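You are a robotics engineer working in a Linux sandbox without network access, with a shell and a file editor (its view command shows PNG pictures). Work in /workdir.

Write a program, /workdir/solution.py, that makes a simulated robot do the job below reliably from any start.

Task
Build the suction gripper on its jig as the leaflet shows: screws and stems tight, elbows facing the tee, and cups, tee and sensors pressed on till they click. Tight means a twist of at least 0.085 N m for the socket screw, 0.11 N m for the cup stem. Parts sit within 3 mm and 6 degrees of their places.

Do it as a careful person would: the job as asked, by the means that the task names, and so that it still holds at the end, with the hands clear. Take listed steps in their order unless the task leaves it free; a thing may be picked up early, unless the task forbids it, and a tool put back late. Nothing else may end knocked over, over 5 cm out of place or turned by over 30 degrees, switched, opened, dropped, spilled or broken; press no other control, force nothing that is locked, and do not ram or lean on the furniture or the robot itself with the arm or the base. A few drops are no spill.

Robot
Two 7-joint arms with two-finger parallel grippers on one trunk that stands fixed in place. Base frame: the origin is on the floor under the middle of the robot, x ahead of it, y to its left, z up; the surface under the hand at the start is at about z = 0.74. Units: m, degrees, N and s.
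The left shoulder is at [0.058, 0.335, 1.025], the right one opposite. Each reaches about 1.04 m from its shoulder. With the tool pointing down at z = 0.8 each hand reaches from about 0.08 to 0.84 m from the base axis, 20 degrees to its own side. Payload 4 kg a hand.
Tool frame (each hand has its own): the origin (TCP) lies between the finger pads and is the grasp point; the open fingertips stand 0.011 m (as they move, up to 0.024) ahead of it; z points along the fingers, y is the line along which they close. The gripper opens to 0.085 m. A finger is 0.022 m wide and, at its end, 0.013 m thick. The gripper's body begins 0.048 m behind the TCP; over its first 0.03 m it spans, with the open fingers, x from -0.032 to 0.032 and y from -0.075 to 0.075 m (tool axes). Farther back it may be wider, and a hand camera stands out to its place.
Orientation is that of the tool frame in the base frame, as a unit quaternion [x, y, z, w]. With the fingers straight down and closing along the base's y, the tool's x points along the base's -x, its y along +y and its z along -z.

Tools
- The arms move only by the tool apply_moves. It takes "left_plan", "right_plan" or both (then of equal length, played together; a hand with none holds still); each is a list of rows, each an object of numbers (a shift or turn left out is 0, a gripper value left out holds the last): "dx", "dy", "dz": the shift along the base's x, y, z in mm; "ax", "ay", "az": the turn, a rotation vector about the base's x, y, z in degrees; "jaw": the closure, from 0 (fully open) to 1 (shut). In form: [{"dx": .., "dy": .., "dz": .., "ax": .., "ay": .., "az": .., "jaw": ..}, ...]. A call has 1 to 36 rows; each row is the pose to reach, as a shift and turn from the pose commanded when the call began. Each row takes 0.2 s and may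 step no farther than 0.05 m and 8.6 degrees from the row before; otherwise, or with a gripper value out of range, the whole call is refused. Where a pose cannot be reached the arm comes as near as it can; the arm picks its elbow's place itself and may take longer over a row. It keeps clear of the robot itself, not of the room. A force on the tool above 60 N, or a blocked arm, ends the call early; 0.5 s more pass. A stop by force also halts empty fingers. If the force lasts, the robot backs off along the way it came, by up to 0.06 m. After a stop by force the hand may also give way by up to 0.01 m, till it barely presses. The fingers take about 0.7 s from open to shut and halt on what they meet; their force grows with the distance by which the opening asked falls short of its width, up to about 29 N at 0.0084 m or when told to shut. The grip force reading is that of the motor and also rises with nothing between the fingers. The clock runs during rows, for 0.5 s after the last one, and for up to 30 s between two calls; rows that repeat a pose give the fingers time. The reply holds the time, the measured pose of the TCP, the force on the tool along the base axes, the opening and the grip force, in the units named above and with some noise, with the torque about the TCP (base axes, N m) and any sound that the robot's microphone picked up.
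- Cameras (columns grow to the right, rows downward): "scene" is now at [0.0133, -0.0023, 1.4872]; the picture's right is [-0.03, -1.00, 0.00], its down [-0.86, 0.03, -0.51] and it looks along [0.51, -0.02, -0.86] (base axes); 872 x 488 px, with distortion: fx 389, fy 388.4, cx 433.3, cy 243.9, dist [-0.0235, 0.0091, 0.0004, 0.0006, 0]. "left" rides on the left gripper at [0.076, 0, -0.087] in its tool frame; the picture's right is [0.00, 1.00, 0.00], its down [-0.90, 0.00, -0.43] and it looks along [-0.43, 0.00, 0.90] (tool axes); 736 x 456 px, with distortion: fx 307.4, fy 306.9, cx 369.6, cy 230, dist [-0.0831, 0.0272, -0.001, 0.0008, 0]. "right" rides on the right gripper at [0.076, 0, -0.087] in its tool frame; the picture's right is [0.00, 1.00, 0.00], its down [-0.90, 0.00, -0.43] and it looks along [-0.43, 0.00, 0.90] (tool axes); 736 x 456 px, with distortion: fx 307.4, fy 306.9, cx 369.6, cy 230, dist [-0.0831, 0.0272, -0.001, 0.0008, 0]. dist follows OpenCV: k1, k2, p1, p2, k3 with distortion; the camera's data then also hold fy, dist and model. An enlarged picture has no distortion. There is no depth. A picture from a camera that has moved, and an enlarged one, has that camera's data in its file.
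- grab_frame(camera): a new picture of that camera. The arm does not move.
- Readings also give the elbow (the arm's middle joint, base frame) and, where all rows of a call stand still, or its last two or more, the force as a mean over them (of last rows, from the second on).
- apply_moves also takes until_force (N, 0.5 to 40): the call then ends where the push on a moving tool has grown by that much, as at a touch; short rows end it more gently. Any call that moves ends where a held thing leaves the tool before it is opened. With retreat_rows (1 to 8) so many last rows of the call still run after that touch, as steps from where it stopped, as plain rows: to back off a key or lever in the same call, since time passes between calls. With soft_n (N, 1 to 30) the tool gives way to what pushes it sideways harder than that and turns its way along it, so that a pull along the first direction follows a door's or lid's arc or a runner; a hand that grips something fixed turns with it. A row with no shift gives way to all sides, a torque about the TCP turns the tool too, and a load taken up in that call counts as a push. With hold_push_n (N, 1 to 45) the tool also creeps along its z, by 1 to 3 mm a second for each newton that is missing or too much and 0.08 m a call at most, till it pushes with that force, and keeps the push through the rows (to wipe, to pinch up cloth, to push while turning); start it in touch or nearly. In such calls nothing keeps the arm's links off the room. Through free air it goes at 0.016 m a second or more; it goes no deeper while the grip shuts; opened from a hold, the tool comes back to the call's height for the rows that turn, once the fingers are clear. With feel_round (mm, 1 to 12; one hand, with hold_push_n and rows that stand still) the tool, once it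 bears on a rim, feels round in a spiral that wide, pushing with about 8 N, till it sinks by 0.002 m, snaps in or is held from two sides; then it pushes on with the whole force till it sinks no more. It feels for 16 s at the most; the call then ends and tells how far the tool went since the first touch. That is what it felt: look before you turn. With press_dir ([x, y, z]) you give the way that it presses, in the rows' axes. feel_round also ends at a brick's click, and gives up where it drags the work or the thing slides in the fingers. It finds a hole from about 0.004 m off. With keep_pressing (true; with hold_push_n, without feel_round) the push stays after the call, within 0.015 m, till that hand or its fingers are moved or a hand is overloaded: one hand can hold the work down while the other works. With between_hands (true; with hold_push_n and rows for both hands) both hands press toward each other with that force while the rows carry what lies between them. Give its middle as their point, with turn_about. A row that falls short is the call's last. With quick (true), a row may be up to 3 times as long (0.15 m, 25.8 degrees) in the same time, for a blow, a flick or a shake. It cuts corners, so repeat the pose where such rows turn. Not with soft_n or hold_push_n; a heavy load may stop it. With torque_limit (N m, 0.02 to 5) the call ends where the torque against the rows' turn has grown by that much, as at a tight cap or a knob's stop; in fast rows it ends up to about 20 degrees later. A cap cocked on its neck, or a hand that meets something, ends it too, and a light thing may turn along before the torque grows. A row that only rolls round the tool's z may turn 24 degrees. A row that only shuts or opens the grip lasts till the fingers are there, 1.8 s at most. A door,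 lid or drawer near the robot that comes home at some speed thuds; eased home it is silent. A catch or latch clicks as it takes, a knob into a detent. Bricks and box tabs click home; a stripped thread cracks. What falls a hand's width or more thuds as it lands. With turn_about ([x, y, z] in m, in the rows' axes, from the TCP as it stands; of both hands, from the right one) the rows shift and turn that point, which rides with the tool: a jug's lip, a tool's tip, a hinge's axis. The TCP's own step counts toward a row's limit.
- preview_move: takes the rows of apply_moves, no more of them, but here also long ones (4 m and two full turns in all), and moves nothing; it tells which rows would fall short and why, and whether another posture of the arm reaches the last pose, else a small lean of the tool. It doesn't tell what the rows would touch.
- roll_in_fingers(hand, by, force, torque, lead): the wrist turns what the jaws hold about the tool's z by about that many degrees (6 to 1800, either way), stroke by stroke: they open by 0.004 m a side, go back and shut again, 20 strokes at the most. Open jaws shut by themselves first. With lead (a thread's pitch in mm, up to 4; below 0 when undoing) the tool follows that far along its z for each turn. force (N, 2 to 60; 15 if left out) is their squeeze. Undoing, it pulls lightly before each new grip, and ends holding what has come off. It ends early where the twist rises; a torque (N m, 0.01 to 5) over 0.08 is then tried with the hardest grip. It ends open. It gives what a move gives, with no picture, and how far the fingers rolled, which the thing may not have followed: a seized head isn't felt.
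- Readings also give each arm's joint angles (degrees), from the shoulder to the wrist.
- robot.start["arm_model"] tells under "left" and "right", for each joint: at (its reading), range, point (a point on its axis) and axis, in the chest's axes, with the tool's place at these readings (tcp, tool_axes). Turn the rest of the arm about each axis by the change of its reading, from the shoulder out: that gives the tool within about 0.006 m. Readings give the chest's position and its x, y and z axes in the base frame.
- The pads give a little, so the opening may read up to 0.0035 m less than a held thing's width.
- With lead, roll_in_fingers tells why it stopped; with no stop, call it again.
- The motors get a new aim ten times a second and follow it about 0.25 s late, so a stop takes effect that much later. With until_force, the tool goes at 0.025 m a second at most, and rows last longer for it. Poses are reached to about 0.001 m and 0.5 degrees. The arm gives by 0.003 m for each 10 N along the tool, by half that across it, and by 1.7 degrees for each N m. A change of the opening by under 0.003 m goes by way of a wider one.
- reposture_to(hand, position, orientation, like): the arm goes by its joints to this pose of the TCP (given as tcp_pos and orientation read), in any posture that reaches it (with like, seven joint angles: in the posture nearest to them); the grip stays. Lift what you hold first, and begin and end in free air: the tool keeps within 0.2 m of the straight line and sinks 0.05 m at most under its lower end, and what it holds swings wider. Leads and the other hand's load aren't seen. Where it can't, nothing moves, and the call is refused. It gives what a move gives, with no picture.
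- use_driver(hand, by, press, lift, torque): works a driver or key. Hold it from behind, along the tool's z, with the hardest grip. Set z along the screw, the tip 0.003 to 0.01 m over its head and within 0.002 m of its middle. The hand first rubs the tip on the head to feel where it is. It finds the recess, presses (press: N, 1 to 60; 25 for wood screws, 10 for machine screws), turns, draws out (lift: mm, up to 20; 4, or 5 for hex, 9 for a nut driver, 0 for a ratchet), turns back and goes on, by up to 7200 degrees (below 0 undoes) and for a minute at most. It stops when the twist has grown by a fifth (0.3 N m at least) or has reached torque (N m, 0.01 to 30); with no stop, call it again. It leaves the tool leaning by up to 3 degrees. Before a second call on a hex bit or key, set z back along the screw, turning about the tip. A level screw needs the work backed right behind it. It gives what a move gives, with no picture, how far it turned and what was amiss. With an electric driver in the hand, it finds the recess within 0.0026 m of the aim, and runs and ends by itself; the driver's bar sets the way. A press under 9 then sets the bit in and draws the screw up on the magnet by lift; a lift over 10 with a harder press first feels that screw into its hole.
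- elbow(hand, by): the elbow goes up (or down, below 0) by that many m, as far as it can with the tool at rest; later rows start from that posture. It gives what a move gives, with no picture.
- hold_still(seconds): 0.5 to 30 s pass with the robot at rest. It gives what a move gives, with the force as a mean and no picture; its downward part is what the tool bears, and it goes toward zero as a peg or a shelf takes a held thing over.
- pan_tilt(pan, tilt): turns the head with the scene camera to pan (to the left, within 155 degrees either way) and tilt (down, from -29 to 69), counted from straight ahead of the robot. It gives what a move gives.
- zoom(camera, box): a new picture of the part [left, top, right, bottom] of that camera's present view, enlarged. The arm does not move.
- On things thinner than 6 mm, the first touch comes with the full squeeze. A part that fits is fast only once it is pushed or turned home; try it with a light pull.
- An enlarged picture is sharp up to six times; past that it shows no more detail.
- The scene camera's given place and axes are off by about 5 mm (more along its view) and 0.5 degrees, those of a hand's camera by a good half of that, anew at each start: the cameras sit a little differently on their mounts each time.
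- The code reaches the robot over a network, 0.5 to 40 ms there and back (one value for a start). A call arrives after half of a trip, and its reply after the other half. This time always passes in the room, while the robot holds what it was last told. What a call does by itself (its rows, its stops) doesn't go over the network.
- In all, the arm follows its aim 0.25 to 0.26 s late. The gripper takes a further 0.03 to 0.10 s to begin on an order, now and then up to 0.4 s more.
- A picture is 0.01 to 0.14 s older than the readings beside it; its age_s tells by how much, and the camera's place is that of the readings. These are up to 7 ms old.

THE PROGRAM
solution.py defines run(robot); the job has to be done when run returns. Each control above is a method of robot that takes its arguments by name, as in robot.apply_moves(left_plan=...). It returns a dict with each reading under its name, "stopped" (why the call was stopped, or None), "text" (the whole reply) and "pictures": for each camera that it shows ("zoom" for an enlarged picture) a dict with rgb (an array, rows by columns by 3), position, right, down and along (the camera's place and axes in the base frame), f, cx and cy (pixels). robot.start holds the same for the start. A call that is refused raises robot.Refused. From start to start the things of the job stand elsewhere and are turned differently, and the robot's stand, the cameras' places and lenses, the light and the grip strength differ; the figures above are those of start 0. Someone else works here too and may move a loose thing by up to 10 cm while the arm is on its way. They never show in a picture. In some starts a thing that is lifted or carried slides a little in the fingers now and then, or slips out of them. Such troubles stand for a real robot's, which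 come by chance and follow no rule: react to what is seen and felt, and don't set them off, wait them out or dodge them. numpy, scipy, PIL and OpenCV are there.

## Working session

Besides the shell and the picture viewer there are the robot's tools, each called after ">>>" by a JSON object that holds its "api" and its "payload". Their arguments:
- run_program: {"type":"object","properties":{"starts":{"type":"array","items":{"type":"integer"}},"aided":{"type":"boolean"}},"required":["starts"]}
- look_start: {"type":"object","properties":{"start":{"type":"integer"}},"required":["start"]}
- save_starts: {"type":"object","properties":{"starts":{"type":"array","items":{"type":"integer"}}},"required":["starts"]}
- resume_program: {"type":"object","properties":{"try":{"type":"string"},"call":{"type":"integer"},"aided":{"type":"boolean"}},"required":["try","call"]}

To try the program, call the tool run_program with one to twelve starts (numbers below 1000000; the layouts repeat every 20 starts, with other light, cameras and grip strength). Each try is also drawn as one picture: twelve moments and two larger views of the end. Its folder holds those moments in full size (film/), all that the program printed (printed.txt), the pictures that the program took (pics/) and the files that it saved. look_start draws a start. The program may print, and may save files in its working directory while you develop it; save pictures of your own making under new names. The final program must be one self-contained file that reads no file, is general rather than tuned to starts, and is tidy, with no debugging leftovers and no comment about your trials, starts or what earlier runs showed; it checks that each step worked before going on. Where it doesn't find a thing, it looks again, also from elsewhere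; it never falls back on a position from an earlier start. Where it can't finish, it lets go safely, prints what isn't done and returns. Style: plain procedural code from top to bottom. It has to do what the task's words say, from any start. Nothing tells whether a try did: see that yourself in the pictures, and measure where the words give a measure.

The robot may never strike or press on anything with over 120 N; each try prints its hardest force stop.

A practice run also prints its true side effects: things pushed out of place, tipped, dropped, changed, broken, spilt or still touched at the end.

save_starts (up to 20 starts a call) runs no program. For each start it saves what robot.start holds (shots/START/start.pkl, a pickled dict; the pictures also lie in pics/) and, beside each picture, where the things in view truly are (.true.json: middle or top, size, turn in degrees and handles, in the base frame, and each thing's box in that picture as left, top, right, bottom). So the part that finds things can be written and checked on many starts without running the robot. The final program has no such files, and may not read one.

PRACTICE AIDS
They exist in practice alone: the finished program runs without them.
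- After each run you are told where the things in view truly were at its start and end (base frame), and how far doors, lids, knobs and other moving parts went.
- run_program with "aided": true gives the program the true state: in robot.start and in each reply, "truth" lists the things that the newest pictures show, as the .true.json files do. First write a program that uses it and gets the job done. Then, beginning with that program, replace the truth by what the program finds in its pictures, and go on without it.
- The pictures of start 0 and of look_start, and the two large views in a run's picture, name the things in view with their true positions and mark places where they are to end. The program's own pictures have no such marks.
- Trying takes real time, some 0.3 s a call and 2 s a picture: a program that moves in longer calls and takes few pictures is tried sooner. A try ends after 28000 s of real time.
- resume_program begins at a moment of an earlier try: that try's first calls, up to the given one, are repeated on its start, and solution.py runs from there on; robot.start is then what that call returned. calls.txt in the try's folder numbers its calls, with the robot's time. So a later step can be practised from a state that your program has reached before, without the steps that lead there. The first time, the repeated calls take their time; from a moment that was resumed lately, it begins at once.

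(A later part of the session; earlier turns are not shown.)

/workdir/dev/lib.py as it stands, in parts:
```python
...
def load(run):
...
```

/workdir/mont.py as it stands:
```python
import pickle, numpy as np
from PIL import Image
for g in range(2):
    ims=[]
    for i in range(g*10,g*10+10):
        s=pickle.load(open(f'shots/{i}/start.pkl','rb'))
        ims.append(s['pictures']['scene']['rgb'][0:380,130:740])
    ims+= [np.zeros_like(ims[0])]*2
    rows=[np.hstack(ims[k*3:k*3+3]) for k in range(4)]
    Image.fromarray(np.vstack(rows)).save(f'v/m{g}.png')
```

```bash
cd /workdir && cat src/e_survey.py src/f_grips.py
```

```text
# ---------------------------------------------------------------- finding the things

def overview():
    """Enlarged pictures of the whole work area from the head, with both arms out of the way."""
    for hand in HANDS:
        park(hand)
    return [photo("scene", point, 330) for point in STATE["views"]]


def work_area(step):
    ticks = np.meshgrid(np.arange(-215, 300, step), np.arange(-440, 480, step), [0.0])
    return np.array(ticks).reshape(3, -1).T + STATE["views"][1]


def size_of(kind):
    return norm(np.ptp(SHAPES[kind]["corners"], axis=0))


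def search_step(kind):
    return 4.0 if size_of(kind) > 75 else 2.5


def near_marks(picture, marks, places, reach):
    """Tells for each place whether the picture has a marked pixel within reach of it."""
    apart = cv2.distanceTransform((~marks).astype(np.uint8), cv2.DIST_L2, 3)
    columns, rows = np.clip(project(picture, places + (0, 0, 5)), 0, np.array(marks.shape[::-1]) - 1).astype(int).T
    return apart[rows, columns] < reach * pixels_per_mm(picture, places.mean(0))


def changes(picture, before):
    now, then = (cv2.GaussianBlur(tones(item), (0, 0), 1.0) for item in (picture, before))
    change = norm(now * np.median(then / now, axis=(0, 1)) - then, axis=2)
    return change > max(0.8, 4 * np.median(change))


def sightings(kind, pictures, points, step, fallen=True, before=None, count=4):
    """The likeliest poses of such a part near these points, the best first, each with its score and its picture."""
    shape = SHAPES[kind]
    guesses = ways_to_rest(kind, np.degrees(2.6 * step / size_of(kind)), fallen)
    places = free_places(kind, points)
    colours = [colour for colour in shape["skin"][:, 6] if colour != PLAIN]
    nearest = np.argmin([norm(project(picture, places) / picture["rgb"].shape[1::-1] - 0.5, axis=1)
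                         for picture in pictures], axis=0)
    found = []
    for i, picture in enumerate(pictures):
        shifts = places[(nearest == i) & within(picture, project(picture, places))]
        if len(shifts) and colours:
            shifts = shifts[near_marks(picture, colour_map(picture, colours[0]) > 0.3, shifts, 45 if kind in PINS else 12)]
        if len(shifts) and before:
            shifts = shifts[near_marks(picture, changes(picture, before[i]), shifts, 6)]
        if len(shifts):
            screen = hiding(picture, shifts.mean(0), radius=400)
            scores, choices = searched(picture, shape, guesses, shifts, step, screen)
            for _ in range(4 * count):
                best = scores.argmax()
                frame = nudged(guesses[choices[best]], shifts[best])
                if in_sight(carried(frame, shape["corners"]), picture["camera"][:3, 3], screen["planes"]).mean() > 0.4:
                    found.append((scores[best], frame, picture))
                scores[(norm(shifts - shifts[best], axis=1) < 8 * step) & (abs(shifts[:, 2] - shifts[best, 2]) < 3)] = 0
    return sorted((item for item in found if item[0] > 0.15), key=lambda item: -item[0])[:count]


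def centred(kind, frame):
    """The part's shape about its middle, and the pose of that middle."""
    centre = pose(*middle(SHAPES[kind]))
    return placed(SHAPES[kind], inv(centre)), frame @ centre


def fitted_part(pictures, kind, frame, slack, screen, reach=2.0):
    shape, guess = centred(kind, frame)
    seen, share = fitted(pictures, shape, guess, slack, screen, reach)
    return seen @ inv(guess) @ frame, share


def find_fixture(name, picture, centre, yaws, radius, step):
    guesses = [pose(*centre[:2], TABLE, yaw) for yaw in yaws]
    frame, _ = best_match(picture, SHAPES[name], guesses, grid(radius, step), step)
    frame, share = fitted([picture], SHAPES[name], frame, (2 * step, 2 * step, 0, 0, 0, 4), reach=step)
    put(name, frame)
    return share > 0.3


def measure_fixture(name, hand):
    """Looks at the jig or the tray from close by."""
    frame = THINGS[name]
    travel(hand, downward(*frame[:2, 3] + (15, 0), TRAVEL - 30, 0), WIDE)
    picture = photo(hand, frame[:3, 3], 300)
    screen = hiding(picture, frame[:3, 3], [name])
    frame, _ = best_match(picture, SHAPES[name], [nudged(frame, turn=(0, 0, a)) for a in (-2, 0, 2)], grid(30, 2), 2, screen)
    frame, share = fitted([picture], SHAPES[name], frame, (3, 3, 0, 0, 0, 2), screen)
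    put(name, frame)
    return share > 0.4


def find_loose_parts(pictures):
    for name in ("bar", "block", "cup 1", "cup 2", "elbow 1", "elbow 2", "spacer 1", "spacer 2"):
        kind = kind_of(name)
        step, best = search_step(kind), 0.2
        for score, frame, picture in sightings(kind, pictures, work_area(step), step, False):
            frame = at_height(frame, TABLE + 16) if kind == "bar" else frame
            screen = others(frame[:3, 3], 120, [name])
            frame, share = fitted_part([picture], kind, frame, (6, 6, 0, 0, 0, 8), screen, 1.5 * step)
            if score * share > best:
                best = score * share
                put(name, frame)
        if name == "bar" and name in THINGS:
            put("rest", at_height(THINGS["bar"], TABLE))


def survey():
    """Sets up the cameras and finds all things. Tells whether the jig and the tray were found."""
    for hand in HANDS:
        park(hand)
        set_opening(hand, WIDE)
        calibrate(hand)
    MOUNTS["scene"] = np.eye(4)
    wide, near = photo("scene"), photo("scene", (450, 0, TABLE), 620)
    if not find_fixture("jig", near, (450, 0), range(60, 121, 5), 260, 6):
        return False
    if not find_fixture("tray", near, THINGS["jig"][:2, 3] + (40, 230), range(-44, 45, 4), 150, 6):
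        return False
    STATE["views"] = [THINGS["jig"][:3, 3] + (55, y, 0) for y in (-270, 0, 270)]
    pictures = overview()
    rough = THINGS["jig"][:3, 3] + THINGS["tray"][:3, 3]
    if not (measure_fixture("tray", "left") and measure_fixture("jig", "left")):
        return False

    centre = pose(*(THINGS["jig"][:3, 3] + THINGS["tray"][:3, 3]) / 2)
    known = placed(joined(BODIES["jig"], BODIES["tray"]), inv(centre))
    seen, _ = fitted([near, *pictures], known, pose(*rough / 2), (10, 10, 8, 0.5, 0.5, 0.7), reach=6)
    MOUNTS["scene"] = centre @ inv(seen)
    for picture in (wide, *pictures):
        picture["camera"] = MOUNTS["scene"] @ picture["camera"]
    STATE["overview"] = pictures

    note_assembly(THINGS["jig"])
    find_fixture("leaflet", wide, THINGS["jig"][:2, 3] + (270, 0), range(-30, 31, 3), 220, 8)
    put("neighbour", pose(*THINGS["jig"][:3, 3]))
    for name, slot in TRAY_SLOTS.items():
        put(name, THINGS["tray"] @ pose(*slot))
    find_loose_parts(pictures)
    return True


def look(hand, name):
    """Measures a part from close by, near where it was thought to be. Tells whether it is there."""
    kind, centre = kind_of(name), BODIES[name]["centre"]
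    picture = photo(hand, centre, min(size_of(kind) + 50, 190))
    screen = hiding(picture, centre, [name])
    shape, guess = centred(kind, THINGS[name])
    span = 0 if kind in ROUND and lean(guess) < 10 else 30 if kind == "stem" else 12
    turns = np.linspace(-span, span, 1 + 2 * int(span * size_of(kind) / 250))
    seen, score = best_match(picture, shape, [nudged(guess, turn=(0, 0, a)) for a in turns], grid(14, 1), 1, screen)
    seen, share = fitted([picture], shape, seen, (2, 2, 0, 0, 0, 8), screen, 1.5)
    if score < 0.25 or share < 0.45:
        return False
    put(name, seen @ inv(guess) @ THINGS[name])
    return True


def viewpoints(point):
    """Pairs of a hand and a pose from which its camera sees the place, from one side after another."""
    hand = "left" if point[1] > THINGS["jig"][1, 3] - 60 else "right"
    for yaw in (0, 90, 180, 45, 135, -90, -135):
        goal = downward(*point[:2], TRAVEL - 25, yaw * SIDE[hand]) @ pose(x=55)
        eye = carried(goal, MOUNTS[hand][:3, 3])
        if (posture(hand, goal) is not None and clearance(gripper(WIDE), goal) > 10
                and in_sight(np.array([point]), eye, others(point, 150)["planes"])[0]):
            yield hand, goal


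def examine(name, point, radius=20):
    """Looks at a place from two sides, and notes the part's pose if it lies there."""
    kind, pictures = kind_of(name), []
    for hand, goal in itertools.islice(viewpoints(point), 2):
        travel(hand, goal, WIDE)
        pictures.append(photo(hand, point, size_of(kind) + 2 * radius + 20))
    step, best = search_step(kind) / 2, 0.5
    screen = others(point, 150)
    for picture in pictures:
        for score, frame, _ in sightings(kind, [picture], point + grid(radius, step), step, count=3):
            frame, _ = fitted_part(pictures, kind, frame, (4, 4, 2, 8, 8, 10), screen, 3 * step)
            share = np.mean([fitted_part([view], kind, frame, (1, 1, 0, 0, 0, 1), screen, 1.2)[1] for view in pictures])
            if score > 0.25 and share + 0.2 * (score - 0.5) > best and clearance(SHAPES[kind], frame, [name, "tray"]) > -3:
                best = share + 0.2 * (score - 0.5)
                put(name, frame)
    return name in THINGS


def sightings_from_hand(kind, point):
    for hand, goal in itertools.islice(viewpoints(point), 1):
        travel(hand, goal, WIDE)
        step = search_step(kind)
        yield from sightings(kind, [photo(hand, point, 280)], point + grid(140, step), step, count=3)


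def leads(kind, last):
    """Sightings of a part that has gone: near where it was last, from the head, and then from the hands all over."""
    yield from (item for item in sightings_from_hand(kind, last) if item[0] > 0.45)
    pictures, step = overview(), search_step(kind)
    for before in (STATE["overview"], None):
        yield from sightings(kind, pictures, work_area(step), step, before=before, count=3)
    for point in sorted(work_area(150) + (60, 60, 20), key=lambda point: norm(point - last)):
        yield from (item for item in sightings_from_hand(kind, point) if item[0] > 0.35)


def search(name, last):
    """Looks for a part that is not where it was. Tells whether it was found."""
    kind, tried = kind_of(name), []
    for _, frame, _ in leads(kind, last):
        point = carried(frame, middle(SHAPES[kind]))
        if all(norm(point - other) > 10 for other in tried):
            if examine(name, point):
                return True
            tried.append(point)
    return False


# ---------------------------------------------------------------- choosing a grip

# use: what is to be done with the part once it is lifted; spare: how much wider the fingers are on their way to it.
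Grip = collections.namedtuple("Grip", "use hand pose width spare")
AMPLE = 4.5


def room(shape, frame, without=()):
    """How much room the shape has at this pose, leaving aside a surface just under it."""
    if clearance(shape, frame, without, 1.0) < 0.3:
        return 0.0
    return clearance(shape, nudged(frame, (0, 0, 4)), without, AMPLE)


def roomiest(options, measure):
    """From pairs of a cost and an option: the cheapest option with ample room, or else the roomiest, or None."""
    best, most = None, 0.5
    for _, option in sorted(options, key=lambda pair: pair[0]):
        space = measure(option)
        if space > most + 0.3:
            best, most = option, space
        if most > AMPLE - 0.4:
            break
    return best


def wrist_cost(hand, name, angles):
    """Favours the middle of the wrist's range, or for a threaded part the end from which it has a long turn."""
    return 0.3 * abs(SIDE[hand] * angles[6] - (-120 if kind_of(name) in THREADS else 20))


def placing(hand, name, held, width):
    """The best way for the part to sit in this hand at its seat, as its turn about its own axis; None without one."""
    kind, options = kind_of(name), []
    seat = seat_of(name, THREADS[kind].length if kind in THREADS else 0)
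    for turn in range(0, 360, PARTS[kind].period):
        goal = seat @ pose(yaw=turn) @ inv(held)
        angles = posture(hand, goal, 20)
        if angles is not None:
            crosswise = 0 if kind in THREADS else 40 * abs(goal[:3, 1] @ seat[:3, 0])
            options.append((wrist_cost(hand, name, angles) + crosswise, turn))
    return roomiest(options, lambda turn: room(gripper(round(width) + 8), seat @ pose(yaw=turn) @ inv(held), [name]))


def hold_at(name, ends):
    """For fingertips at this pose: the tool's pose and the part's width between the pads; None if they get no hold."""
    x, y, z = carried(inv(ends), BODIES[name]["edges"][:, :3]).T
    touched, firm = y[(abs(x) < 11) & (z < 0)], y[(abs(x) < 9.5) & (z < -1.2)]
    if len(firm) and np.ptp(touched) - np.ptp(firm) < 0.25 and 5 < np.ptp(touched) < 68:
        return ends @ pose(0, (touched.max() + touched.min()) / 2, -tip(np.ptp(touched))), np.ptp(touched)
    return None


def holds_from_top(name):
    """The holds with which the part can be built in, each with its cost."""
    part = PARTS[kind_of(name)]
    for closing in range(0, 360, part.closings):
        for aside in (0,) if kind_of(name) in THREADS else (0, -5, 5):
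            ends = THINGS[name] @ pose(z=part.grip, yaw=closing, pitch=180) @ pose(x=aside)
            yield 15 * abs(aside), hold_at(name, ends)


def holds_from_above(name, point, directions, tilts, asides):
    """Holds round a point of the part that reach as deep as its support allows, each with its cost."""
    floor = BODIES[name]["corners"][:, 2].min() + 1.0
    for across in directions:
        if abs(across[2]) < 0.6:
            ahead = unit(across * across[2] - (0, 0, 1))
            level = np.vstack([np.c_[np.cross(across, ahead), across, ahead, point], (0, 0, 0, 1)])
            for tilt, aside in itertools.product(tilts, asides):
                ends = level @ pose(pitch=tilt) @ pose(x=aside)
                bite = min((ends[2, 3] - 11 * abs(ends[2, 0]) - 18 * abs(ends[2, 1]) - floor) / -ends[2, 2], 7.0)
                hold = hold_at(name, ends @ pose(z=bite)) or hold_at(name, ends @ pose(z=bite - 2))
                yield 0.4 * abs(tilt) + 3 * abs(aside) + 100 * abs(across[2]) + 4 * (7 - bite), hold


def closing_directions(name):
    step = min(PARTS[kind_of(name)].closings, 90)
    return [(THINGS[name] @ pose(yaw=closing))[:3, 1] for closing in range(0, 360, step)]


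def holds_for_hand_over(name):
    """Holds across the foot of a lying pin, which leave its top free for the other hand."""
    point = carried(THINGS[name], (0, 0, PARTS[kind_of(name)].grip - 15))
    return holds_from_above(name, point, closing_directions(name), (0,), (0,))


def tilt_to_set_down(kind, held):
    """The tool's tilt that lays a pin flat, or brings another part nearest to upright; and the angle still wanting."""
    tilts = np.arange(-50, 51, 5)
    wanting = np.array([abs(lean(pose(pitch=180 + tilt) @ held) - 90 * (kind in PINS)) for tilt in tilts])
    best = np.argmin(np.maximum(wanting, 5) + 0.05 * abs(tilts))
    return tilts[best], wanting[best]


def holds_to_set_down(name):
    kind, axis = kind_of(name), THINGS[name][:3, 2]
    asides = (0, -4, 4, -8, 8) + ((-45, 45) if kind == "bar" else ())
    directions = closing_directions(name)[::2 if PARTS[kind].closings < 90 else 1] + [axis, -axis]
    for cost, hold in holds_from_above(name, BODIES[name]["centre"], directions, range(-60, 61, 15), asides):
        if hold:
            yield cost + 2 * max(tilt_to_set_down(kind, inv(hold[0]) @ THINGS[name])[1], 15), hold


def room_for(name, grip):
    """How much room the hand has for this grip, on its way there and, if it builds the part in, at the seat."""
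    hand_open, space = gripper(round(grip.width + grip.spare)), AMPLE
    way = [grip.pose @ pose(z=-back) for back in (0, 35, 70)]
    for frame in (*way, nudged(way[-1], (0, 0, 50))):
        space = min(space, room(hand_open, frame, [name]))
        if not space:
            return 0.0
    if grip.use == "build in" and placing(grip.hand, name, inv(grip.pose) @ THINGS[name], grip.width) is None:
        return 0.0
    if posture(grip.hand, at_height(way[-1], TRAVEL)) is None:
        return 0.0
    return min(space, room(gripper(round(grip.width)), grip.pose, [name]))


def choose_grip(name):
    """The best grip on the part as it lies, or None."""
    kind, tilt = kind_of(name), lean(THINGS[name])
    uses = [("build in", holds_from_top)] * int(tilt < 40)
    uses += [("hand over", holds_for_hand_over)] * int(kind in PINS and abs(tilt - 90) < 13)
    for use, holds in (*uses, ("set down", holds_to_set_down)):
        options = []
        for (cost, hold), hand in itertools.product(holds(name), HANDS):
            angles = posture(hand, hold[0], 15) if hold else None
            if angles is not None:
                cost += wrist_cost(hand, name if use == "build in" else "bar", angles)
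                cost += 0.5 * max(SIDE[hand] * (THINGS["jig"][1, 3] - 40 - hold[0][1, 3]), 0)
                options += [(cost + extra, Grip(use, hand, *hold, spare)) for spare, extra in ((14, 0), (7, 60))]
        grip = roomiest(options, lambda grip: room_for(name, grip))
        if grip:
            return grip
    return None
```

```bash
cd /workdir && cat src/g_handling.py src/h_building.py src/z_run.py
```

```text
# ---------------------------------------------------------------- picking up and carrying

# The part in the fingers: its name, the hand, its pose in the tool's frame and its width between the pads.
LOAD = {}


def holding():
    hand = LOAD["hand"]
    return opening(hand) > max(LOAD["width"] - 4, 2.5) and reading(hand, "gripper_force") > 8


def load_pose():
    return tool(LOAD["hand"]) @ LOAD["pose"]


def load_shape():
    return joined(gripper(round(LOAD["width"])), placed(SHAPES[kind_of(LOAD["name"])], LOAD["pose"]))


def close_on(hand, width):
    """Shuts the fingers, and tells whether they met something of that width."""
    return max(width - 4, 2.5) < set_opening(hand, 0) < width + 3


def withdraw(hand, width, back=None):
    """Opens the fingers and draws the tool back along its own axis."""
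    set_opening(hand, min(width, WIDE))
    glide(hand, AIMS[hand][0] @ pose(z=-(back or (70 if lean(tool(hand)) < 170 else 35))))


def pick(name, grip):
    """Looks at the part, grips it and lifts it. Tells whether it is in the hand."""
    hand, before = grip.hand, THINGS[name]
    far, near = grip.pose @ pose(z=-70), grip.pose @ pose(z=-35)
    if not travel(hand, far, grip.width + grip.spare):
        return False
    glide(hand, near)
    if not look(hand, name):
        forget(name)
        glide(hand, far)
        return False
    goal = THINGS[name] @ inv(before) @ grip.pose
    if norm(goal[:3, 3] - grip.pose[:3, 3]) > 6 or norm(turn_between(grip.pose, goal)) > 10:
        glide(hand, far)
        return False
    glide(hand, goal @ pose(z=-30))
    glide(hand, goal, step=5, until_force=6)
    if not (arrived(hand, goal) and close_on(hand, grip.width)):
        forget(name)
        withdraw(hand, grip.width + grip.spare)
        return False
    held = inv(goal) @ THINGS[name]
    held = nudged(held, ((inv(tool(hand)) @ THINGS[name])[:3, 3] - held[:3, 3]) * (1, 0, 1))
    LOAD.update(name=name, hand=hand, pose=held, prior=held, width=grip.width)
    forget(name)
    way = (0, 0, 14) if lean(goal) > 170 else 60 * unit(np.array([0, 0, 0.2]) - goal[:3, 2])
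    glide(hand, nudged(AIMS[hand][0], way), step=4, until_force=15)
    return True


def clear_height(shape, frame):
    """The lowest height, from the pose's own upward, at which the shape passes over all things."""
    z = frame[2, 3] + max(TABLE + 24 - carried(frame, shape["corners"])[:, 2].min(), 0)
    while z < TRAVEL + 40:
        space = clearance(shape, at_height(frame, z), enough=8)
        if space >= 8:
            break
        z += max(8 - space, 5)
    return z


def carry(goal):
    """Takes the held part to a pose of the tool, over the things on the way. Tells whether it got there."""
    hand, shape = LOAD["hand"], load_shape()
    for _ in range(3):
        angles = posture(hand, goal)
        if angles is None or not holding():
            return False
        start = AIMS[hand][0]
        spin = SIDE[hand] * (reading(hand, "joint angles") - angles)[[4, 6]].sum()
        way = [start] + route(start, goal, 20, spin)
        heights = [clear_height(shape, at_height(frame, min(start[2, 3], goal[2, 3]))) for frame in way]
        heights = ndimage.maximum_filter1d(heights, 3, mode="nearest")
        heights = [max(heights - 25 * abs(np.arange(len(way)) - i)) for i in range(len(way))]
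        way = [at_height(frame, z) for frame, z in zip(way, heights)]
        way[-1] = at_height(goal, max(heights[-1], goal[2, 3]))
        follow(hand, route(start, way[0], 20) + way[:-1] + route(way[-2], way[-1]) + route(way[-1], goal, 20))
        if arrived(hand, goal):
            return holding()
    return False


def measure_load(picture):
    """Finds how the part sits in the fingers from that hand's picture. Tells whether it was seen."""
    pads = pose(z=tip(LOAD["width"]) - 5)
    shape = placed(SHAPES[kind_of(LOAD["name"])], inv(pads) @ LOAD["prior"])
    view, screen = dict(picture, camera=MOUNTS[LOAD["hand"]]), fingers(picture["opening"])
    slack = (0.9, 0.25, 0.45, 0.5, 1.2, 0.5)
    seen, share = fitted([view], shape, LOAD["pose"] @ inv(LOAD["prior"]) @ pads, slack, screen, 1.5, pads)
    if share < 0.6:
        shifts = np.array([(x, 0, z) for x in np.arange(-4, 4.1, 0.8) for z in np.arange(-6, 12, 0.8)])
        guesses = [nudged(pads, turn=(0, a, 0)) for a in range(-24, 25, 3)]
        scores, choices = searched(view, shape, guesses, shifts, 0.8, screen)
        best = np.argmax(scores - 0.015 * abs(shifts[:, 0]) - 0.002 * abs(shifts[:, 2]))
        slid = nudged(guesses[choices[best]], shifts[best])
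        other, other_share = fitted([view], shape, slid, slack, screen, 1.5)
        if other_share > share + 0.1:
            seen, share, pads = other, other_share, pads
            LOAD["prior"] = slid @ inv(pads) @ LOAD["prior"]
            LOAD["pose"] = seen @ inv(slid) @ LOAD["prior"]
            return share > 0.4
    LOAD["pose"] = seen @ inv(pads) @ LOAD["prior"]
    return share > 0.4


def set_down():
    """Puts the held part on a free place of the mat, upright if it can, or flat if it is a pin."""
    name, hand, shape = LOAD["name"], LOAD["hand"], load_shape()
    kind, options = kind_of(name), []
    tilt, _ = tilt_to_set_down(kind, LOAD["pose"])
    reach = size_of(kind) / 2 + 35
    for x, y, turn in itertools.product(range(-50, 131, 45), range(-300, 301, 50), (0, 45, -45, 90, -90, 180)):
        goal = downward(*THINGS["jig"][:2, 3] + (x, y), 0, tool_yaw(tool(hand)) + turn) @ pose(pitch=tilt)
        goal = nudged(goal, (0, 0, TABLE + 1 - carried(goal, shape["corners"])[:, 2].min()))
        options.append((norm(goal[:3, 3] - tool(hand)[:3, 3]) + abs(turn), goal))
    spot = turned((reach, 1), (reach, 30), step=4)
    goal = roomiest(options, lambda goal: posture(hand, goal, 20) is not None
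                    and room(spot, pose(*(goal @ LOAD["pose"])[:2, 3], TABLE)) > 4
                    and min(room(shape, goal), room(shape, goal @ pose(z=-70))))
    if goal is not None and carry(nudged(goal, (0, 0, 10))):
        glide(hand, nudged(goal, (0, 0, -1.5)), step=1.5, until_force=3)
    point = carried(load_pose(), middle(SHAPES[kind]))
    withdraw(hand, LOAD["width"] + 16)
    return examine(name, np.array([*point[:2], TABLE + 8]), 30)


def meeting(name):
    """Poses at which the pin can pass to the other hand: the giver's, and the taker's in the pin's frame."""
    giver, part, options = LOAD["hand"], PARTS[kind_of(name)], []
    shape = load_shape()
    for x, y, z in itertools.product((40, 100, -10), (-190, -240, -140), range(90, 200, 20)):
        pin = pose(*THINGS["jig"][:3, 3] + (x, y, z), roll=45 * SIDE[giver])
        give = min((pin @ pose(yaw=spin) @ inv(LOAD["pose"]) for spin in range(0, 360, 5)), key=lambda frame: frame[2, 2])
        for closing in range(0, 360, max(part.closings, 90)):
            options.append((z + 0.1 * abs(x - 40) + 0.1 * abs(y + 190), (give, closing)))

    def taking(closing):
        across = carried(inv(LOAD["pose"]), [(0, 0, 0), (0, 1, 0)])
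        closing += 0 if name == "tee" else heading(across[1] - across[0])
        return pose(z=part.grip, yaw=closing, pitch=180) @ pose(z=-tip(top_width(name)))

    def space(option):
        give, take = option[0], option[0] @ LOAD["pose"] @ taking(option[1])
        if posture(giver, give, 15) is None or posture(OTHER[giver], take, 15) is None:
            return 0.0
        return min(clearance(shape, give), clearance(gripper(30), take), clearance(gripper(30), take @ pose(z=-60))) - 7.5

    best = roomiest(options, space)
    return best and (best[0], taking(best[1]))


def top_width(name):
    edges = SHAPES[kind_of(name)]["edges"]
    return np.ptp(edges[edges[:, 2] > PARTS[kind_of(name)].grip, 1])


def hand_over():
    """Passes a pin that is held across its foot to the other hand, which takes it by its top."""
    name, giver, taker = LOAD["name"], LOAD["hand"], OTHER[LOAD["hand"]]
    plan, width = meeting(name), top_width(name)
    if not plan or not carry(plan[0]):
        return False
    goal = load_pose() @ plan[1]
    swing(taker, at_height(goal @ pose(z=-120), TRAVEL))
    glide(taker, goal @ pose(z=-120), goal @ pose(z=-35), width=width + 14)
    if holding():
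        glide(taker, goal, step=4, until_force=6)
    if not (holding() and arrived(taker, goal) and close_on(taker, width)):
        withdraw(taker, width + 14, 120)
        park(taker)
        return False
    withdraw(giver, LOAD["width"] + 12, 120)
    park(giver)
    LOAD.update(hand=taker, pose=inv(plan[1]), prior=inv(plan[1]), width=width)
    return True


# ---------------------------------------------------------------- building in

def sight_assembly(picture, name, screen):
    """Finds in a hand's picture what the part goes on. Gives the assembly's pose as seen there, or None."""
    names = ["jig"] if name in ("block", "bar") else BUILT
    base = STATE["assembly"]
    shape = placed(joined(*(BODIES[other] for other in names)), inv(base))
    if names is BUILT:
        screen = joined(screen, BODIES["jig"])
    else:
        screen = joined(screen, *(BODIES[other] for other in BUILT))
    turns = np.arange(-4.5, 4.6, 0.75) if names is BUILT else [0]
    guess, _ = best_match(picture, shape, [nudged(base, turn=(0, 0, a)) for a in turns], grid(3, 1), 1, screen)
    seen, share = fitted([picture], shape, guess, (2, 2, 0.4, 0.1, 0.1, 1), screen, 1.5)
    if share < 0.35:
        return None
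    if names is not BUILT:
        seen = seen @ pose(yaw=-turn_between(base, seen)[2])
    note_assembly(seen)
    return seen


def view_of(hand, name):
    """A picture of the part's place on the assembly."""
    part = PARTS[kind_of(name)]
    return photo(hand, seat_of(name, part.entry - part.seat)[:3, 3], 210 if name in ("block", "bar") else 130)


def push_down(depth, force):
    hand = LOAD["hand"]
    glide(hand, nudged(AIMS[hand][0], (0, 0, -depth)), step=1.2, until_force=force)


def is_fast(hand):
    """Tries the held part with a light pull."""
    start = AIMS[hand][0]
    for _ in range(7):
        play(hand, [row((0, 0, 0.9))] * 3)
        if reading(hand, "mean force")[2] < -1.8:
            glide(hand, start)
            return True
    return False


def press_till_click(hand):
    most = 0.7 * float(reading(hand, "gripper_force"))
    for force in np.linspace(8, most, 5):
        if STATE["clicked"] or not holding():
            break
        play(hand, [row()] * 5, hold_push_n=force)
    return STATE["clicked"] or (holding() and is_fast(hand))


def about(hand, point):
    return ((point - AIMS[hand][0][:3, 3]) / 1000).tolist()


def start_thread(hand):
    """Gives the held part its first turn under a light push, and tells whether the thread has caught."""
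    start = AIMS[hand][0]
    angle = np.clip((160 - SIDE[hand] * reading(hand, "joint angles")[6]) / 0.9, 60, 295)
    play(hand, [row(turn=(0, 0, -angle * part)) for part in np.linspace(0, 1, 37)[1:]],
         hold_push_n=4, turn_about=about(hand, load_pose()[:3, 3]))
    if holding() and is_fast(hand):
        return True
    follow(hand, route(AIMS[hand][0], nudged(start, (0, 0, 14)), spin=-turn_between(start, AIMS[hand][0])[2] % 360))
    return False


def insert():
    """Brings the held part to its seat and puts it in: home, clicked, or with its thread caught."""
    name, hand = LOAD["name"], LOAD["hand"]
    kind = kind_of(name)
    part = PARTS[kind]
    depth = part.entry - part.seat
    turn = placing(hand, name, LOAD["pose"], LOAD["width"])

    def tool_over(assembly, height):
        return seat_of(name, depth + height, assembly) @ pose(yaw=turn) @ inv(LOAD["pose"])

    if turn is None or not carry(tool_over(None, 9)):
        return False
    STATE["clicked"] = False
    for attempt in range(7):
        if not holding():
            return False
        picture = view_of(hand, name)
        measure_load(picture)
        assembly = sight_assembly(picture, name, placed(load_shape(), picture["tool"]))
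        if lean(LOAD["pose"]) < 150:
            return False
        entry = seat_of(name, depth, assembly)
        glide(hand, tool_over(assembly, 3))
        push_down(depth + 5, 4 if kind == "cup" else 5)
        sunk = entry[2, 3] - load_pose()[2, 3]
        if sunk < -1.5:
            for key in ("pose", "prior"):
                LOAD[key] = nudged(LOAD[key], (0, 0, -sunk))
        elif sunk < part.inside and attempt >= 2 and holding():
            play(hand, [row()] * 3, hold_push_n=6 if kind == "cup" else 9, feel_round=3)
        elif 3 < sunk < depth - 1.5 and kind not in THREADS and holding():
            push_down(depth + 2 - sunk, 8)
        if not holding():
            return False
        if entry[2, 3] - load_pose()[2, 3] >= part.inside:
            if start_thread(hand) if kind in THREADS else press_till_click(hand) if kind in CLICKING else True:
                return True
        start = AIMS[hand][0]
        glide(hand, nudged(start, (0, 0, entry[2, 3] + 9 - load_pose()[2, 3])), step=4)
        glide(hand, tool_over(assembly, 9))
    return False


def rolling(angle, sink=0.0):
    """Rows that roll a tool that points down, counter-clockwise as seen from above."""
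    count = int(abs(angle) / 24) + 1
    return [row((0, 0, -sink * part), (0, 0, angle * part)) for part in np.arange(1, count + 1) / count]


def run_down(hand, name):
    """Turns a part down its thread in long strokes, with a grip so light that it slips at the end."""
    kind, width = kind_of(name), top_width(name)
    height = TABLE + (95.4 if kind == "screw" else PARTS[kind].entry + PARTS[kind].grip - 3)
    set_opening(hand, width + 8)
    glide(hand, downward(*seat_of(name)[:2, 3], height + tip(width) - 0.8, tool_yaw(tool(hand))))
    for _ in range(THREADS[kind].strokes):
        back = rolling(np.clip(SIDE[hand] * reading(hand, "joint angles")[6] + 150, 10, 320), -0.8)
        play(hand, back + [dict(back[-1], jaw=jaw(width - 6))])
        if opening(hand) < width - 3:
            break
        stroke = rolling(-300, 0.8)
        play(hand, stroke + [dict(stroke[-1], jaw=jaw(width + 8))])
    set_opening(hand, width + 8)
    glide(hand, nudged(AIMS[hand][0], (0, 0, 4)))
    play(hand, rolling(SIDE[hand] * reading(hand, "joint angles")[6]))


def twist(hand, axis):
    """The twist in N m with which the gripped part resists being tightened."""
    lever = np.array(about(hand, axis))
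    return (reading(hand, "ft_torque") - np.cross(lever, reading(hand, "wrist_force")))[2]


def tighten(hand, name):
    """Tightens a screw by its head or a stem by its hexagon, and tells whether the twist was reached.

    The screw is held off the middle of the pads and turned in short strokes, as the dowels stand beside it.
    """
    kind, seat = kind_of(name), seat_of(name)
    width, spare, height, aside, sweep = (9.0, 7, 15.3, 7, 52) if kind == "screw" else (18.0, 10, 14.5, 0, 100)
    facing = wrapped(heading(seat[:3, 0]) - tool_yaw(tool(hand)), 180) + tool_yaw(tool(hand))
    level = downward(*seat[:2, 3], seat[2, 3] + height + tip(width), facing)
    level = level @ pose(x=aside * np.sign(level[:3, 0] @ (seat[:3, 3] - STATE["assembly"][:3, 3])))
    centre = pose(*seat[:3, 3])
    wanted = 1.7 * THREADS[kind].tight
    set_opening(hand, width + spare)
    for stroke in range(30):
        left = sweep - 7 * (stroke % 3)
        start = centre @ pose(yaw=left - sweep / 2) @ inv(centre) @ level
        glide(hand, *([at_height(start, tool(hand)[2, 3])] if stroke == 0 else []), start, step=6)
        if not close_on(hand, width):
            break
        reply = play(hand, [row(turn=(0, 0, -angle)) for angle in np.arange(3, left + 1, 3)],
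                     turn_about=about(hand, seat[:3, 3]), torque_limit=THREADS[kind].tight)
        while reply["stopped"] and turn_between(level, tool(hand))[2] > -sweep / 2:
            play(hand, [row(turn=(0, 0, -2.5))], turn_about=about(hand, seat[:3, 3]))
            twists = [twist(hand, seat[:3, 3])]
            while wanted < np.mean(twists) and len(twists) < 3:
                act("hold_still", seconds=0.5)
                twists.append(twist(hand, seat[:3, 3]))
            if wanted < np.mean(twists):
                return True
        if reply["stopped"]:
            wanted = max(0.92 * wanted, 1.3 * THREADS[kind].tight)
        set_opening(hand, width + spare)
    return False


def seen_on_assembly(hand, name):
    """The part's pose at or over its seat, as this hand's camera sees it; None if it does not."""
    kind = kind_of(name)
    picture = view_of(hand, name)
    own = placed(fingers(picture["opening"]), picture["tool"])
    assembly = sight_assembly(picture, name, joined(own, placed(SHAPES[kind], seat_of(name))))
    if assembly is None:
        return None
    seat = seat_of(name, 0, assembly)
    screen = hiding(picture, seat[:3, 3], [name])
    lifts = np.arange(-1, PARTS[kind].entry - PARTS[kind].seat + 2)
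    span = 0 if kind in ROUND else 30 if kind in ("stem", "elbow") else 6
    turns = np.linspace(-span, span, 1 + 2 * int(span * size_of(kind) / 200))
    frame, _ = best_match(picture, SHAPES[kind], [nudged(seat, turn=(0, 0, a)) for a in turns],
                          np.outer(lifts, (0, 0, 1)), 1, screen)
    frame, share = fitted([picture], SHAPES[kind], frame, (0.3, 0.3, 2, 0.5, 0.5, 4), screen, 1.5)
    return frame if share > 0.5 else None


def confirm(hand, name):
    """Looks whether the part sits in its place, from other sides too if need be, and notes what it sees."""
    views = itertools.islice(viewpoints(seat_of(name, size_of(kind_of(name)) / 2)[:3, 3]), 3)
    frame = seen_on_assembly(hand, name)
    while frame is None or abs(frame[2, 3] - seat_of(name)[2, 3]) > 2:
        hand, goal = next(views, (None, None))
        if hand is None:
            if frame is not None:
                put(name, frame)
            return False
        travel(hand, goal, WIDE)
        frame = seen_on_assembly(hand, name)
    BUILT.append(name)
    note_assembly(frame if name in ("block", "bar") else STATE["assembly"])
    return True


def build_in(name):
    """Fetches a part from wherever it is and builds it in. Tells whether it sits in its place."""
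    last = BODIES[name]["centre"] if name in THINGS else THINGS["jig"][:3, 3]
    for _ in range(16):
        if name not in THINGS and not (search(name, last) or search(name, last)):
            return False
        last, grip = BODIES[name]["centre"], choose_grip(name)
        if grip is None:
            forget(name)
        if grip is None or not pick(name, grip):
            continue
        ready = grip.use == "build in" or (grip.use == "hand over" and hand_over())
        done = ready and insert()
        hand = LOAD["hand"]
        last = np.array([*load_pose()[:2, 3], TABLE + 20])
        if done:
            if kind_of(name) in THREADS:
                run_down(hand, name)
                done = tighten(hand, name)
            withdraw(hand, opening(hand) + 9)
            if confirm(hand, name):
                return done
        elif holding():
            set_down()
    return False


def run(robot):
    STATE["robot"] = robot
    act("hold_still", seconds=0.5)
    for hand in HANDS:
        note_aim(hand)
    left_to_do = list(STEPS)
    if survey():
        while left_to_do and build_in(left_to_do[0]):
            left_to_do.pop(0)
    for hand in HANDS:
        park(hand)
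    print("Not built in: " + ", ".join(left_to_do) if left_to_do else "The gripper is built.")
```

```bash
cd /workdir && cat dev/hooks.py dev/lib.py dev/refine.py dev/mont.py; ls runs; ls runs/017_start0 runs/016* runs/019*
```

```text
# ---- dev hooks
import pickle,sys,time,traceback
OUT=open('out.txt','w',buffering=1); DEPTH=[0]; NPIC=[0]; TAG=['']
def desc(T): return '(%.1f %.1f %.1f y%.1f l%.1f)'%(*T[:3,3],heading(T[:3,0]),lean(T))
def short(v):
    if isinstance(v,np.ndarray): return desc(v) if v.shape==(4,4) else str(np.round(v,1).tolist()) if v.size<8 else 'arr'
    if isinstance(v,(float,np.floating)): return '%.2f'%v
    if isinstance(v,dict): return 'pic%d'%v['n'] if 'n' in v else '.'
    if isinstance(v,(list,tuple)): return '['+' '.join(short(x) for x in v[:6])+']'
    return str(v)
def log(*a): print('%6.1f'%STATE.get('reading',{}).get('clock',0),' '*DEPTH[0]+' '.join(x if isinstance(x,str) else short(x) for x in a),file=OUT)
_photo=photo; _act=act; NCALL=[0]
def act(control,**kw):
    r=_act(control,**kw); NCALL[0]+=1
    if control=='zoom': STATE['raw']=camera_pose(r['pictures']['zoom'])
    if 'truth' in r and control in('zoom','grab_frame'): STATE['truth']=r['truth']
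    heard=[l for l in r['text'].splitlines() if 'heard' in l]
    if control!='zoom' and (r['stopped'] or heard or 'hold_push_n' in kw):
        h=kw.get('hand') or ('left' if 'left_plan' in kw else 'right')
        log('! #%d'%NCALL[0],h,measured(h),'F',reading(h,'wrist_force'),'op',opening(h),*heard,str(r['stopped'] or '').replace('the force on the tool changed by as much as was asked','force').replace('; the commanded pose is now the measured','')[:110],str({k:round(float(v),1) for k,v in kw.items() if k in('hold_push_n','feel_round')} or ''))
    return r
def photo(camera,point=None,span=None):
    p=_photo(camera,point,span)
    q={k:v for k,v in p.items() if k!='rgb'}; q['png']=cv2.imencode('.jpg',p['rgb'],[cv2.IMWRITE_JPEG_QUALITY,97])[1]
    q.update(raw=STATE['raw'],tag=TAG[0] or sys._getframe(1).f_code.co_name,point=point,truth=STATE.get('truth'),reading={k:v for k,v in STATE['reading'].items() if k not in('pictures','truth','text')},mount=MOUNTS[camera].copy(),
      things=dict(THINGS),load=dict(LOAD),built=list(BUILT),assembly=STATE.get('assembly'),n=NPIC[0],call=NCALL[0])
    with open('pics.pkl','ab') as f: pickle.dump(q,f)
    p['n']=NPIC[0]; NPIC[0]+=1
    return p
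def truth_near(name,point):
    word={'dowel':'pin'}.get(kind_of(name),kind_of(name))
    c=[t for t in STATE.get('truth') or [] if t['name'].endswith(word)]
    if not c: return ''
    t=min(c,key=lambda t:norm(np.array(t['centre'])*1000-point))
    return 'TRUE %s y%s t%s'%(short(np.array(t['centre'])*1000-point),t['yaw'],t['tilt'])
def traced(fname,enter=True,after=None):
    f=globals()[fname]
    def g(*a,**k):
        if enter: log('>',fname,'#%d'%NCALL[0],*a)
        DEPTH[0]+=1; t=time.process_time()
        try: r=f(*a,**k)
        finally: DEPTH[0]-=1
        t=time.process_time()-t
        log('<',fname,*(() if enter else a[:3]),'=',r,*(after(r,*a) if after else ()),'%.0fs'%t if t>2 else '')
        return r
    globals()[fname]=g
def _mid(name,T): return carried(T,middle(SHAPES[kind_of(name)]))
def _where(name): return (THINGS[name],truth_near(name,BODIES[name]['centre'])) if name in THINGS else ()
for n in 'survey build_in search hand_over set_down insert tighten run_down'.split(): traced(n)
for n in 'calibrate find_fixture measure_fixture choose_grip pick carry is_fast start_thread press_till_click confirm sight_assembly'.split(): traced(n,False)
traced('look',False,lambda r,h,n:_where(n)); traced('examine',True,lambda r,n,*a:_where(n))
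traced('find_loose_parts',False,lambda r,p:[x for n in THINGS if n not in TRAY_SLOTS for x in ('\n          ',n,THINGS[n])])
traced('measure_load',False,lambda r,p:(LOAD['pose'],'prior',LOAD['prior'],truth_near(LOAD['name'],_mid(LOAD['name'],load_pose()))))
traced('seen_on_assembly',False,lambda r,h,n:('seat',seat_of(n),truth_near(n,_mid(n,seat_of(n)))))
traced('push_down',False,lambda r,*a:('foot',load_pose()))
_twist=twist
def twist(h,a):
    r=_twist(h,a); log('twist',r,'yaw',tool_yaw(tool(h)),'op',opening(h)); return r
_fitted=fitted; _best=best_match; _sight=sightings
def fitted(pictures,*a,**k):
    r=_fitted(pictures,*a,**k)
    who=sys._getframe(1).f_code.co_name
    if who!='fitted_part' or sys._getframe(2).f_code.co_name=='examine': log('  fit',who,pictures,'share',r[1])
    return r
def sightings(kind,pictures,*a,**k):
    r=_sight(kind,pictures,*a,**k)
    if sys._getframe(1).f_code.co_name!='find_loose_parts': log('  sightings',pictures,*[x for s,f,_ in r for x in (s,f)])
    return r
import sys,pickle,glob,json,time
sys.path.insert(0,'/workdir/dev')
from mont import mont
for _f in sorted(glob.glob('/workdir/src/[a-z]_*.py')): exec(compile(open(_f).read(),_f,'exec'))
np.set_printoptions(suppress=True,precision=2,linewidth=170)
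def oldpic(entry):
    import fit as F
    q=F.corr(entry); c=np.eye(4); c[:3,:3]=np.stack([q['right'],q['down'],q['along']],1); c[:3,3]=q['position']*1000
    return dict(rgb=q['rgb'],camera=c,f=q['f'],centre=np.array([q['cx'],q['cy']]))
def overlay(pic,shape,frame,screen=NOTHING,im=None,col=(255,0,255),crop=None,size=None):
    im=pic['rgb'].copy() if im is None else im
    e=outline(shape,frame,pic['camera'][:3,3],screen,1500); px=drawn(pic,e,frame)[0] if len(e) else np.zeros((0,2))
    k=1;o=np.zeros(2)
    if crop:
        c=project(pic,carried(frame,shape['corners'])); m=(c.min(0)+c.max(0))/2; half=np.ptp(c,axis=0).max()/2*crop; k=size/2/half; o=m-half
        im=cv2.warpAffine(im,np.array([[k,0,-o[0]*k],[0,k,-o[1]*k]]),(size,size),flags=cv2.INTER_CUBIC)
    for u,v in (px-o)*k:
        if abs(u)<5000 and abs(v)<5000: cv2.circle(im,(int(round(u*16)),int(round(v*16))),14,col,-1,cv2.LINE_AA,4)
    return im
def label(im,t):
    im=np.ascontiguousarray(im); cv2.putText(im,t,(3,14),0,0.45,(0,0,0),3); cv2.putText(im,t,(3,14),0,0.45,(255,255,0),1); return im
def desc(T): return '(%.1f %.1f %.1f) yaw %.1f lean %.1f'%(*T[:3,3],heading(T[:3,0]),lean(T))
def load(run):
    run=glob.glob('/workdir/runs/'+run+'*')[0] if not run.startswith('/') else run
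    out=[]
    with open(run+'/pics.pkl','rb') as f:
        while True:
            try: q=pickle.load(f)
            except EOFError: break
            q['rgb']=cv2.imdecode(q.pop('png'),1); out.append(q)
    return out
exec(open('/workdir/dev/lib.py').read())
def vis_idx(shape,frame,eye,screen):
    e=shape['edges']; oe=carried(inv(frame),eye); ray=oe-e[:,:3]
    a,b=(ray*e[:,6:9]).sum(1)>0,(ray*e[:,9:12]).sum(1)>0
    i=np.nonzero(np.where(e[:,12]>0,a^b,a|b))[0]
    i=i[in_sight(e[i,:3],oe,shape['planes'])]
    return i[in_sight(carried(frame,e[i,:3]),eye,screen['planes'])]
def refine(make,params,views,sig=0.7,reaches=(1.5,1.0,0.7,0.5,0.4,0.35,0.35),gslack=(3,3,3,.3,.3,3),vslack=.45):
    """views: dicts pic, frame, screen, group (shared pose correction)"""
    names=list(params); x=np.array([params[n] for n in names],float); x0=x.copy()
    groups=sorted({v['group'] for v in views}); nv=len(views); N=len(x)+6*len(groups)+3*nv; tot=np.zeros(N)
    pri=np.r_[np.full(len(x),sig),np.tile(gslack,len(groups)),np.concatenate([np.full(3,v.get('slack',vslack)) for v in views])]
    for reach in reaches:
        sh=make(**dict(zip(names,x))); D=[]
        for k in range(len(x)):
            for eps in (1e-3,-1e-3):
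                y=x.copy(); y[k]+=eps; e=make(**dict(zip(names,y)))['edges']
                if len(e)==len(sh['edges']): D.append((e[:,:3]-sh['edges'][:,:3])/eps); break
            else: D.append(0*sh['edges'][:,:3])
        A=[];B=[];W=[]
        for vi,v in enumerate(views):
            p,F=v['pic'],v['frame']; i=vis_idx(sh,F,p['camera'][:3,3],v.get('screen',NOTHING))
            px,dr=drawn(p,sh['edges'][i],F); ok=within(p,px); i,px,dr=i[ok],px[ok],dr[ok]
            if len(i)<5: continue
            pts=carried(F,sh['edges'][i,:3]); sc=pixels_per_mm(p,pts.mean(0)); wd=max(reach*sc,2)
            off,nm,me=edge_offsets(p,px,dr,np.ceil(wd))
            pull=np.stack([((project(p,pts+a*.01)-px)*nm).sum(1)*100 for a in np.eye(3)],1)
            J=np.zeros((len(i),N))
            for k in range(len(x)): J[:,k]=(pull*(D[k][i]@F[:3,:3].T)).sum(1)
            g=len(x)+6*groups.index(v['group']); own=pull@F[:3,:3]
            J[:,g:g+3]=own; J[:,g+3:g+6]=np.radians(np.cross(sh['edges'][i,:3],own)); o=len(x)+6*len(groups)+3*vi; J[:,o:o+3]=pull
            A.append(J/wd);B.append(off/wd);W.append(me)
        A,B,W=map(np.concatenate,(A,B,W)); st=np.zeros(N)
        for _ in range(8):
            w=W/(1+(3*(B-A@st))**2)**2*2; H=A.T*w@A+np.diag(pri**-2.); st=np.linalg.solve(H,A.T*w@B-tot/pri**2)
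        tot+=st; x=x+st[:len(x)]
        for vi,v in enumerate(views):
            g=len(x)+6*groups.index(v['group']); o=len(x)+6*len(groups)+3*vi
            v['frame']=nudged(v['frame']@nudged(np.eye(4),st[g:g+3],st[g+3:g+6]),st[o:o+3])
    sd=np.sqrt(np.diag(np.linalg.inv(H)))
    print(' '.join('%s=%.2f(%.2f)'%(n,a,s) for n,a,s in zip(names,x,sd)))
    return make(**dict(zip(names,x)))
def show(sh,views,out,cols=6,size=300,crop=1.35):
    mont([overlay(v['pic'],sh,v['frame'],v.get('screen',NOTHING),crop=crop,size=size) for v in views],out,cols)
def hand_screen(p):
    STATE['reading']=p['reading']; return joined(*(placed(fingers(opening(h)),tool(h) if h!=p['source'] else p['tool']) for h in HANDS))
import sys, numpy as np, cv2
from PIL import Image
def mont(ims,out,cols=2,scale=1.0):
    ims=[np.array(Image.open(i).convert('RGB')) if isinstance(i,str) else i for i in ims]
    if scale!=1: ims=[cv2.resize(i,None,fx=scale,fy=scale,interpolation=cv2.INTER_AREA) for i in ims]
    H=max(i.shape[0] for i in ims); W=max(i.shape[1] for i in ims)
    ims=[np.pad(i,((0,H-i.shape[0]+2),(0,W-i.shape[1]+2),(0,0))) for i in ims]
    while len(ims)%cols: ims.append(np.zeros_like(ims[0]))
    Image.fromarray(np.vstack([np.hstack(ims[k:k+cols]) for k in range(0,len(ims),cols)])).save(out)
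if __name__=='__main__':
    mont(sys.argv[4:],sys.argv[1],int(sys.argv[2]),float(sys.argv[3]))
001_start0
003_start0
004_start0
005_start0
006_start0
007_start0
008_start0
009_start0
010_start0
011_start0
012_start1
012_start2
012_start3
012_start4
012_start5
012_start6
012_start7
012_start8
013_start0
014_start0
015_start0
016_start0
017_start0
017_start1
017_start10
017_start11
017_start2
017_start3
017_start4
017_start5
017_start6
017_start7
017_start8
017_start9
018_start0
019_start0
runs/016_start0:
arm.pkl
calls.txt
film
film.png
pics
printed.txt
solution.py

runs/017_start0:
calls.txt
film
film.png
pics
pics.pkl
printed.txt
solution.py

runs/019_start0:
calls.txt
film
film.png
out.txt
pics
pics.pkl
printed.txt
solution.py
```

View /workdir/start0/pics/000_scene.png

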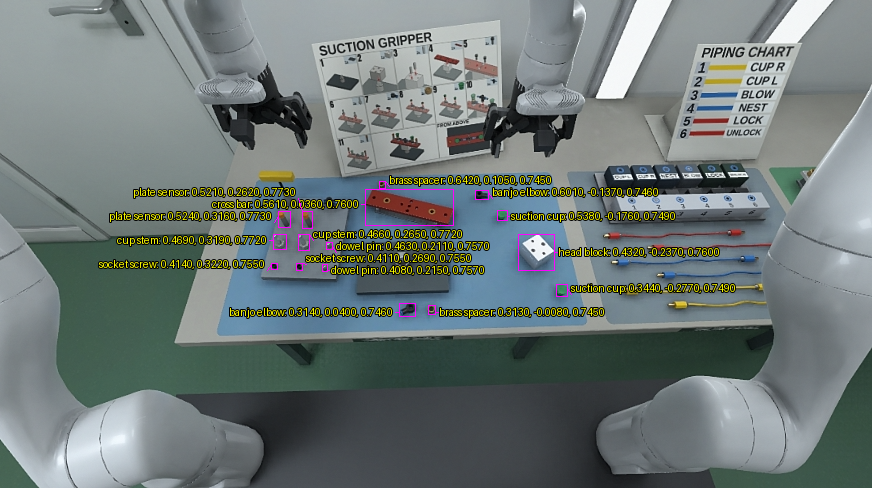

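```bash
cd /workdir && cat > dev/t1.py <<'EOF'
exec(open('/workdir/dev/lib.py').read())
a=pickle.load(open('runs/016_start0/arm.pkl','rb'))
print(type(a), a.keys() if isinstance(a,dict) else len(a))
P=load('017_start0')
for p in P: print(p['n'] if 'n' in p else None,p['source'],p['tag'],p['rgb'].shape,list(p.keys()))
EOF
python3 dev/t1.py; ls v | head -50; cat runs/017_start0/solution.py | tail -30
```

```text
<class 'dict'> dict_keys(['left', 'right'])
None left finger (454, 736, 3) ['f', 'centre', 'source', 'tool', 'camera', 'tag', 'point', 'truth', 'reading', 'mount', 'rgb']
None left finger (454, 736, 3) ['f', 'centre', 'source', 'tool', 'camera', 'tag', 'point', 'truth', 'reading', 'mount', 'rgb']
None right finger (454, 736, 3) ['f', 'centre', 'source', 'tool', 'camera', 'tag', 'point', 'truth', 'reading', 'mount', 'rgb']
None right finger (454, 736, 3) ['f', 'centre', 'source', 'tool', 'camera', 'tag', 'point', 'truth', 'reading', 'mount', 'rgb']
None scene scene (487, 872, 3) ['f', 'centre', 'source', 'camera', 'tag', 'point', 'truth', 'reading', 'mount', 'rgb']
None scene scene (487, 872, 3) ['f', 'centre', 'source', 'camera', 'tag', 'point', 'truth', 'reading', 'mount', 'rgb']
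None scene scene (487, 872, 3) ['f', 'centre', 'source', 'camera', 'tag', 'point', 'truth', 'reading', 'mount', 'rgb']
None scene scene (487, 872, 3) ['f', 'centre', 'source', 'camera', 'tag', 'point', 'truth', 'reading', 'mount', 'rgb']
a.png
b.png
c.png
m0.png
m1.png
    return dict(picture, tool=holder, camera=holder @ MOUNTS[camera])


# ---- dev hooks
import pickle,sys,time
LOG=[]; TAG=['']
_photo=photo; _act=act
def act(control,**kw):
    r=_act(control,**kw)
    if 'truth' in r: STATE['truth']=r['truth']
    return r
def photo(camera,point=None,span=None):
    p=_photo(camera,point,span)
    q={k:v for k,v in p.items() if k!='rgb'}; q['png']=cv2.imencode('.png',p['rgb'],[cv2.IMWRITE_PNG_COMPRESSION,1])[1]
    q.update(tag=TAG[0] or sys._getframe(1).f_code.co_name,point=point,truth=STATE.get('truth'),reading={k:v for k,v in STATE['reading'].items() if k not in('pictures','truth','text')},mount=MOUNTS[camera].copy())
    with open('pics.pkl','ab') as f: pickle.dump(q,f)
    LOG.append(0); p['n']=len(LOG)-1
    return p
def desc(T): return '(%.1f %.1f %.1f) yaw %.1f lean %.1f'%(*T[:3,3],heading(T[:3,0]),lean(T))
def run(robot):
    STATE['robot']=robot; act('hold_still',seconds=0.5)
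    MOUNTS.update(left=NOMINAL_MOUNT,right=NOMINAL_MOUNT,scene=np.eye(4))
    for h in HANDS:
        swing(h,parked(h))
    for h in HANDS:
        TAG[0]='finger'
        for s in (-1,1): photo(h,carried(tool(h),(4,s*46,-8)),42)
    TAG[0]='scene'; photo('scene'); photo('scene',(450,0,740),620)
    for y in (-200,200): photo('scene',(470,y,740),400)
    print(STATE['reading']['clock'],reading('left','joint angles'))
```

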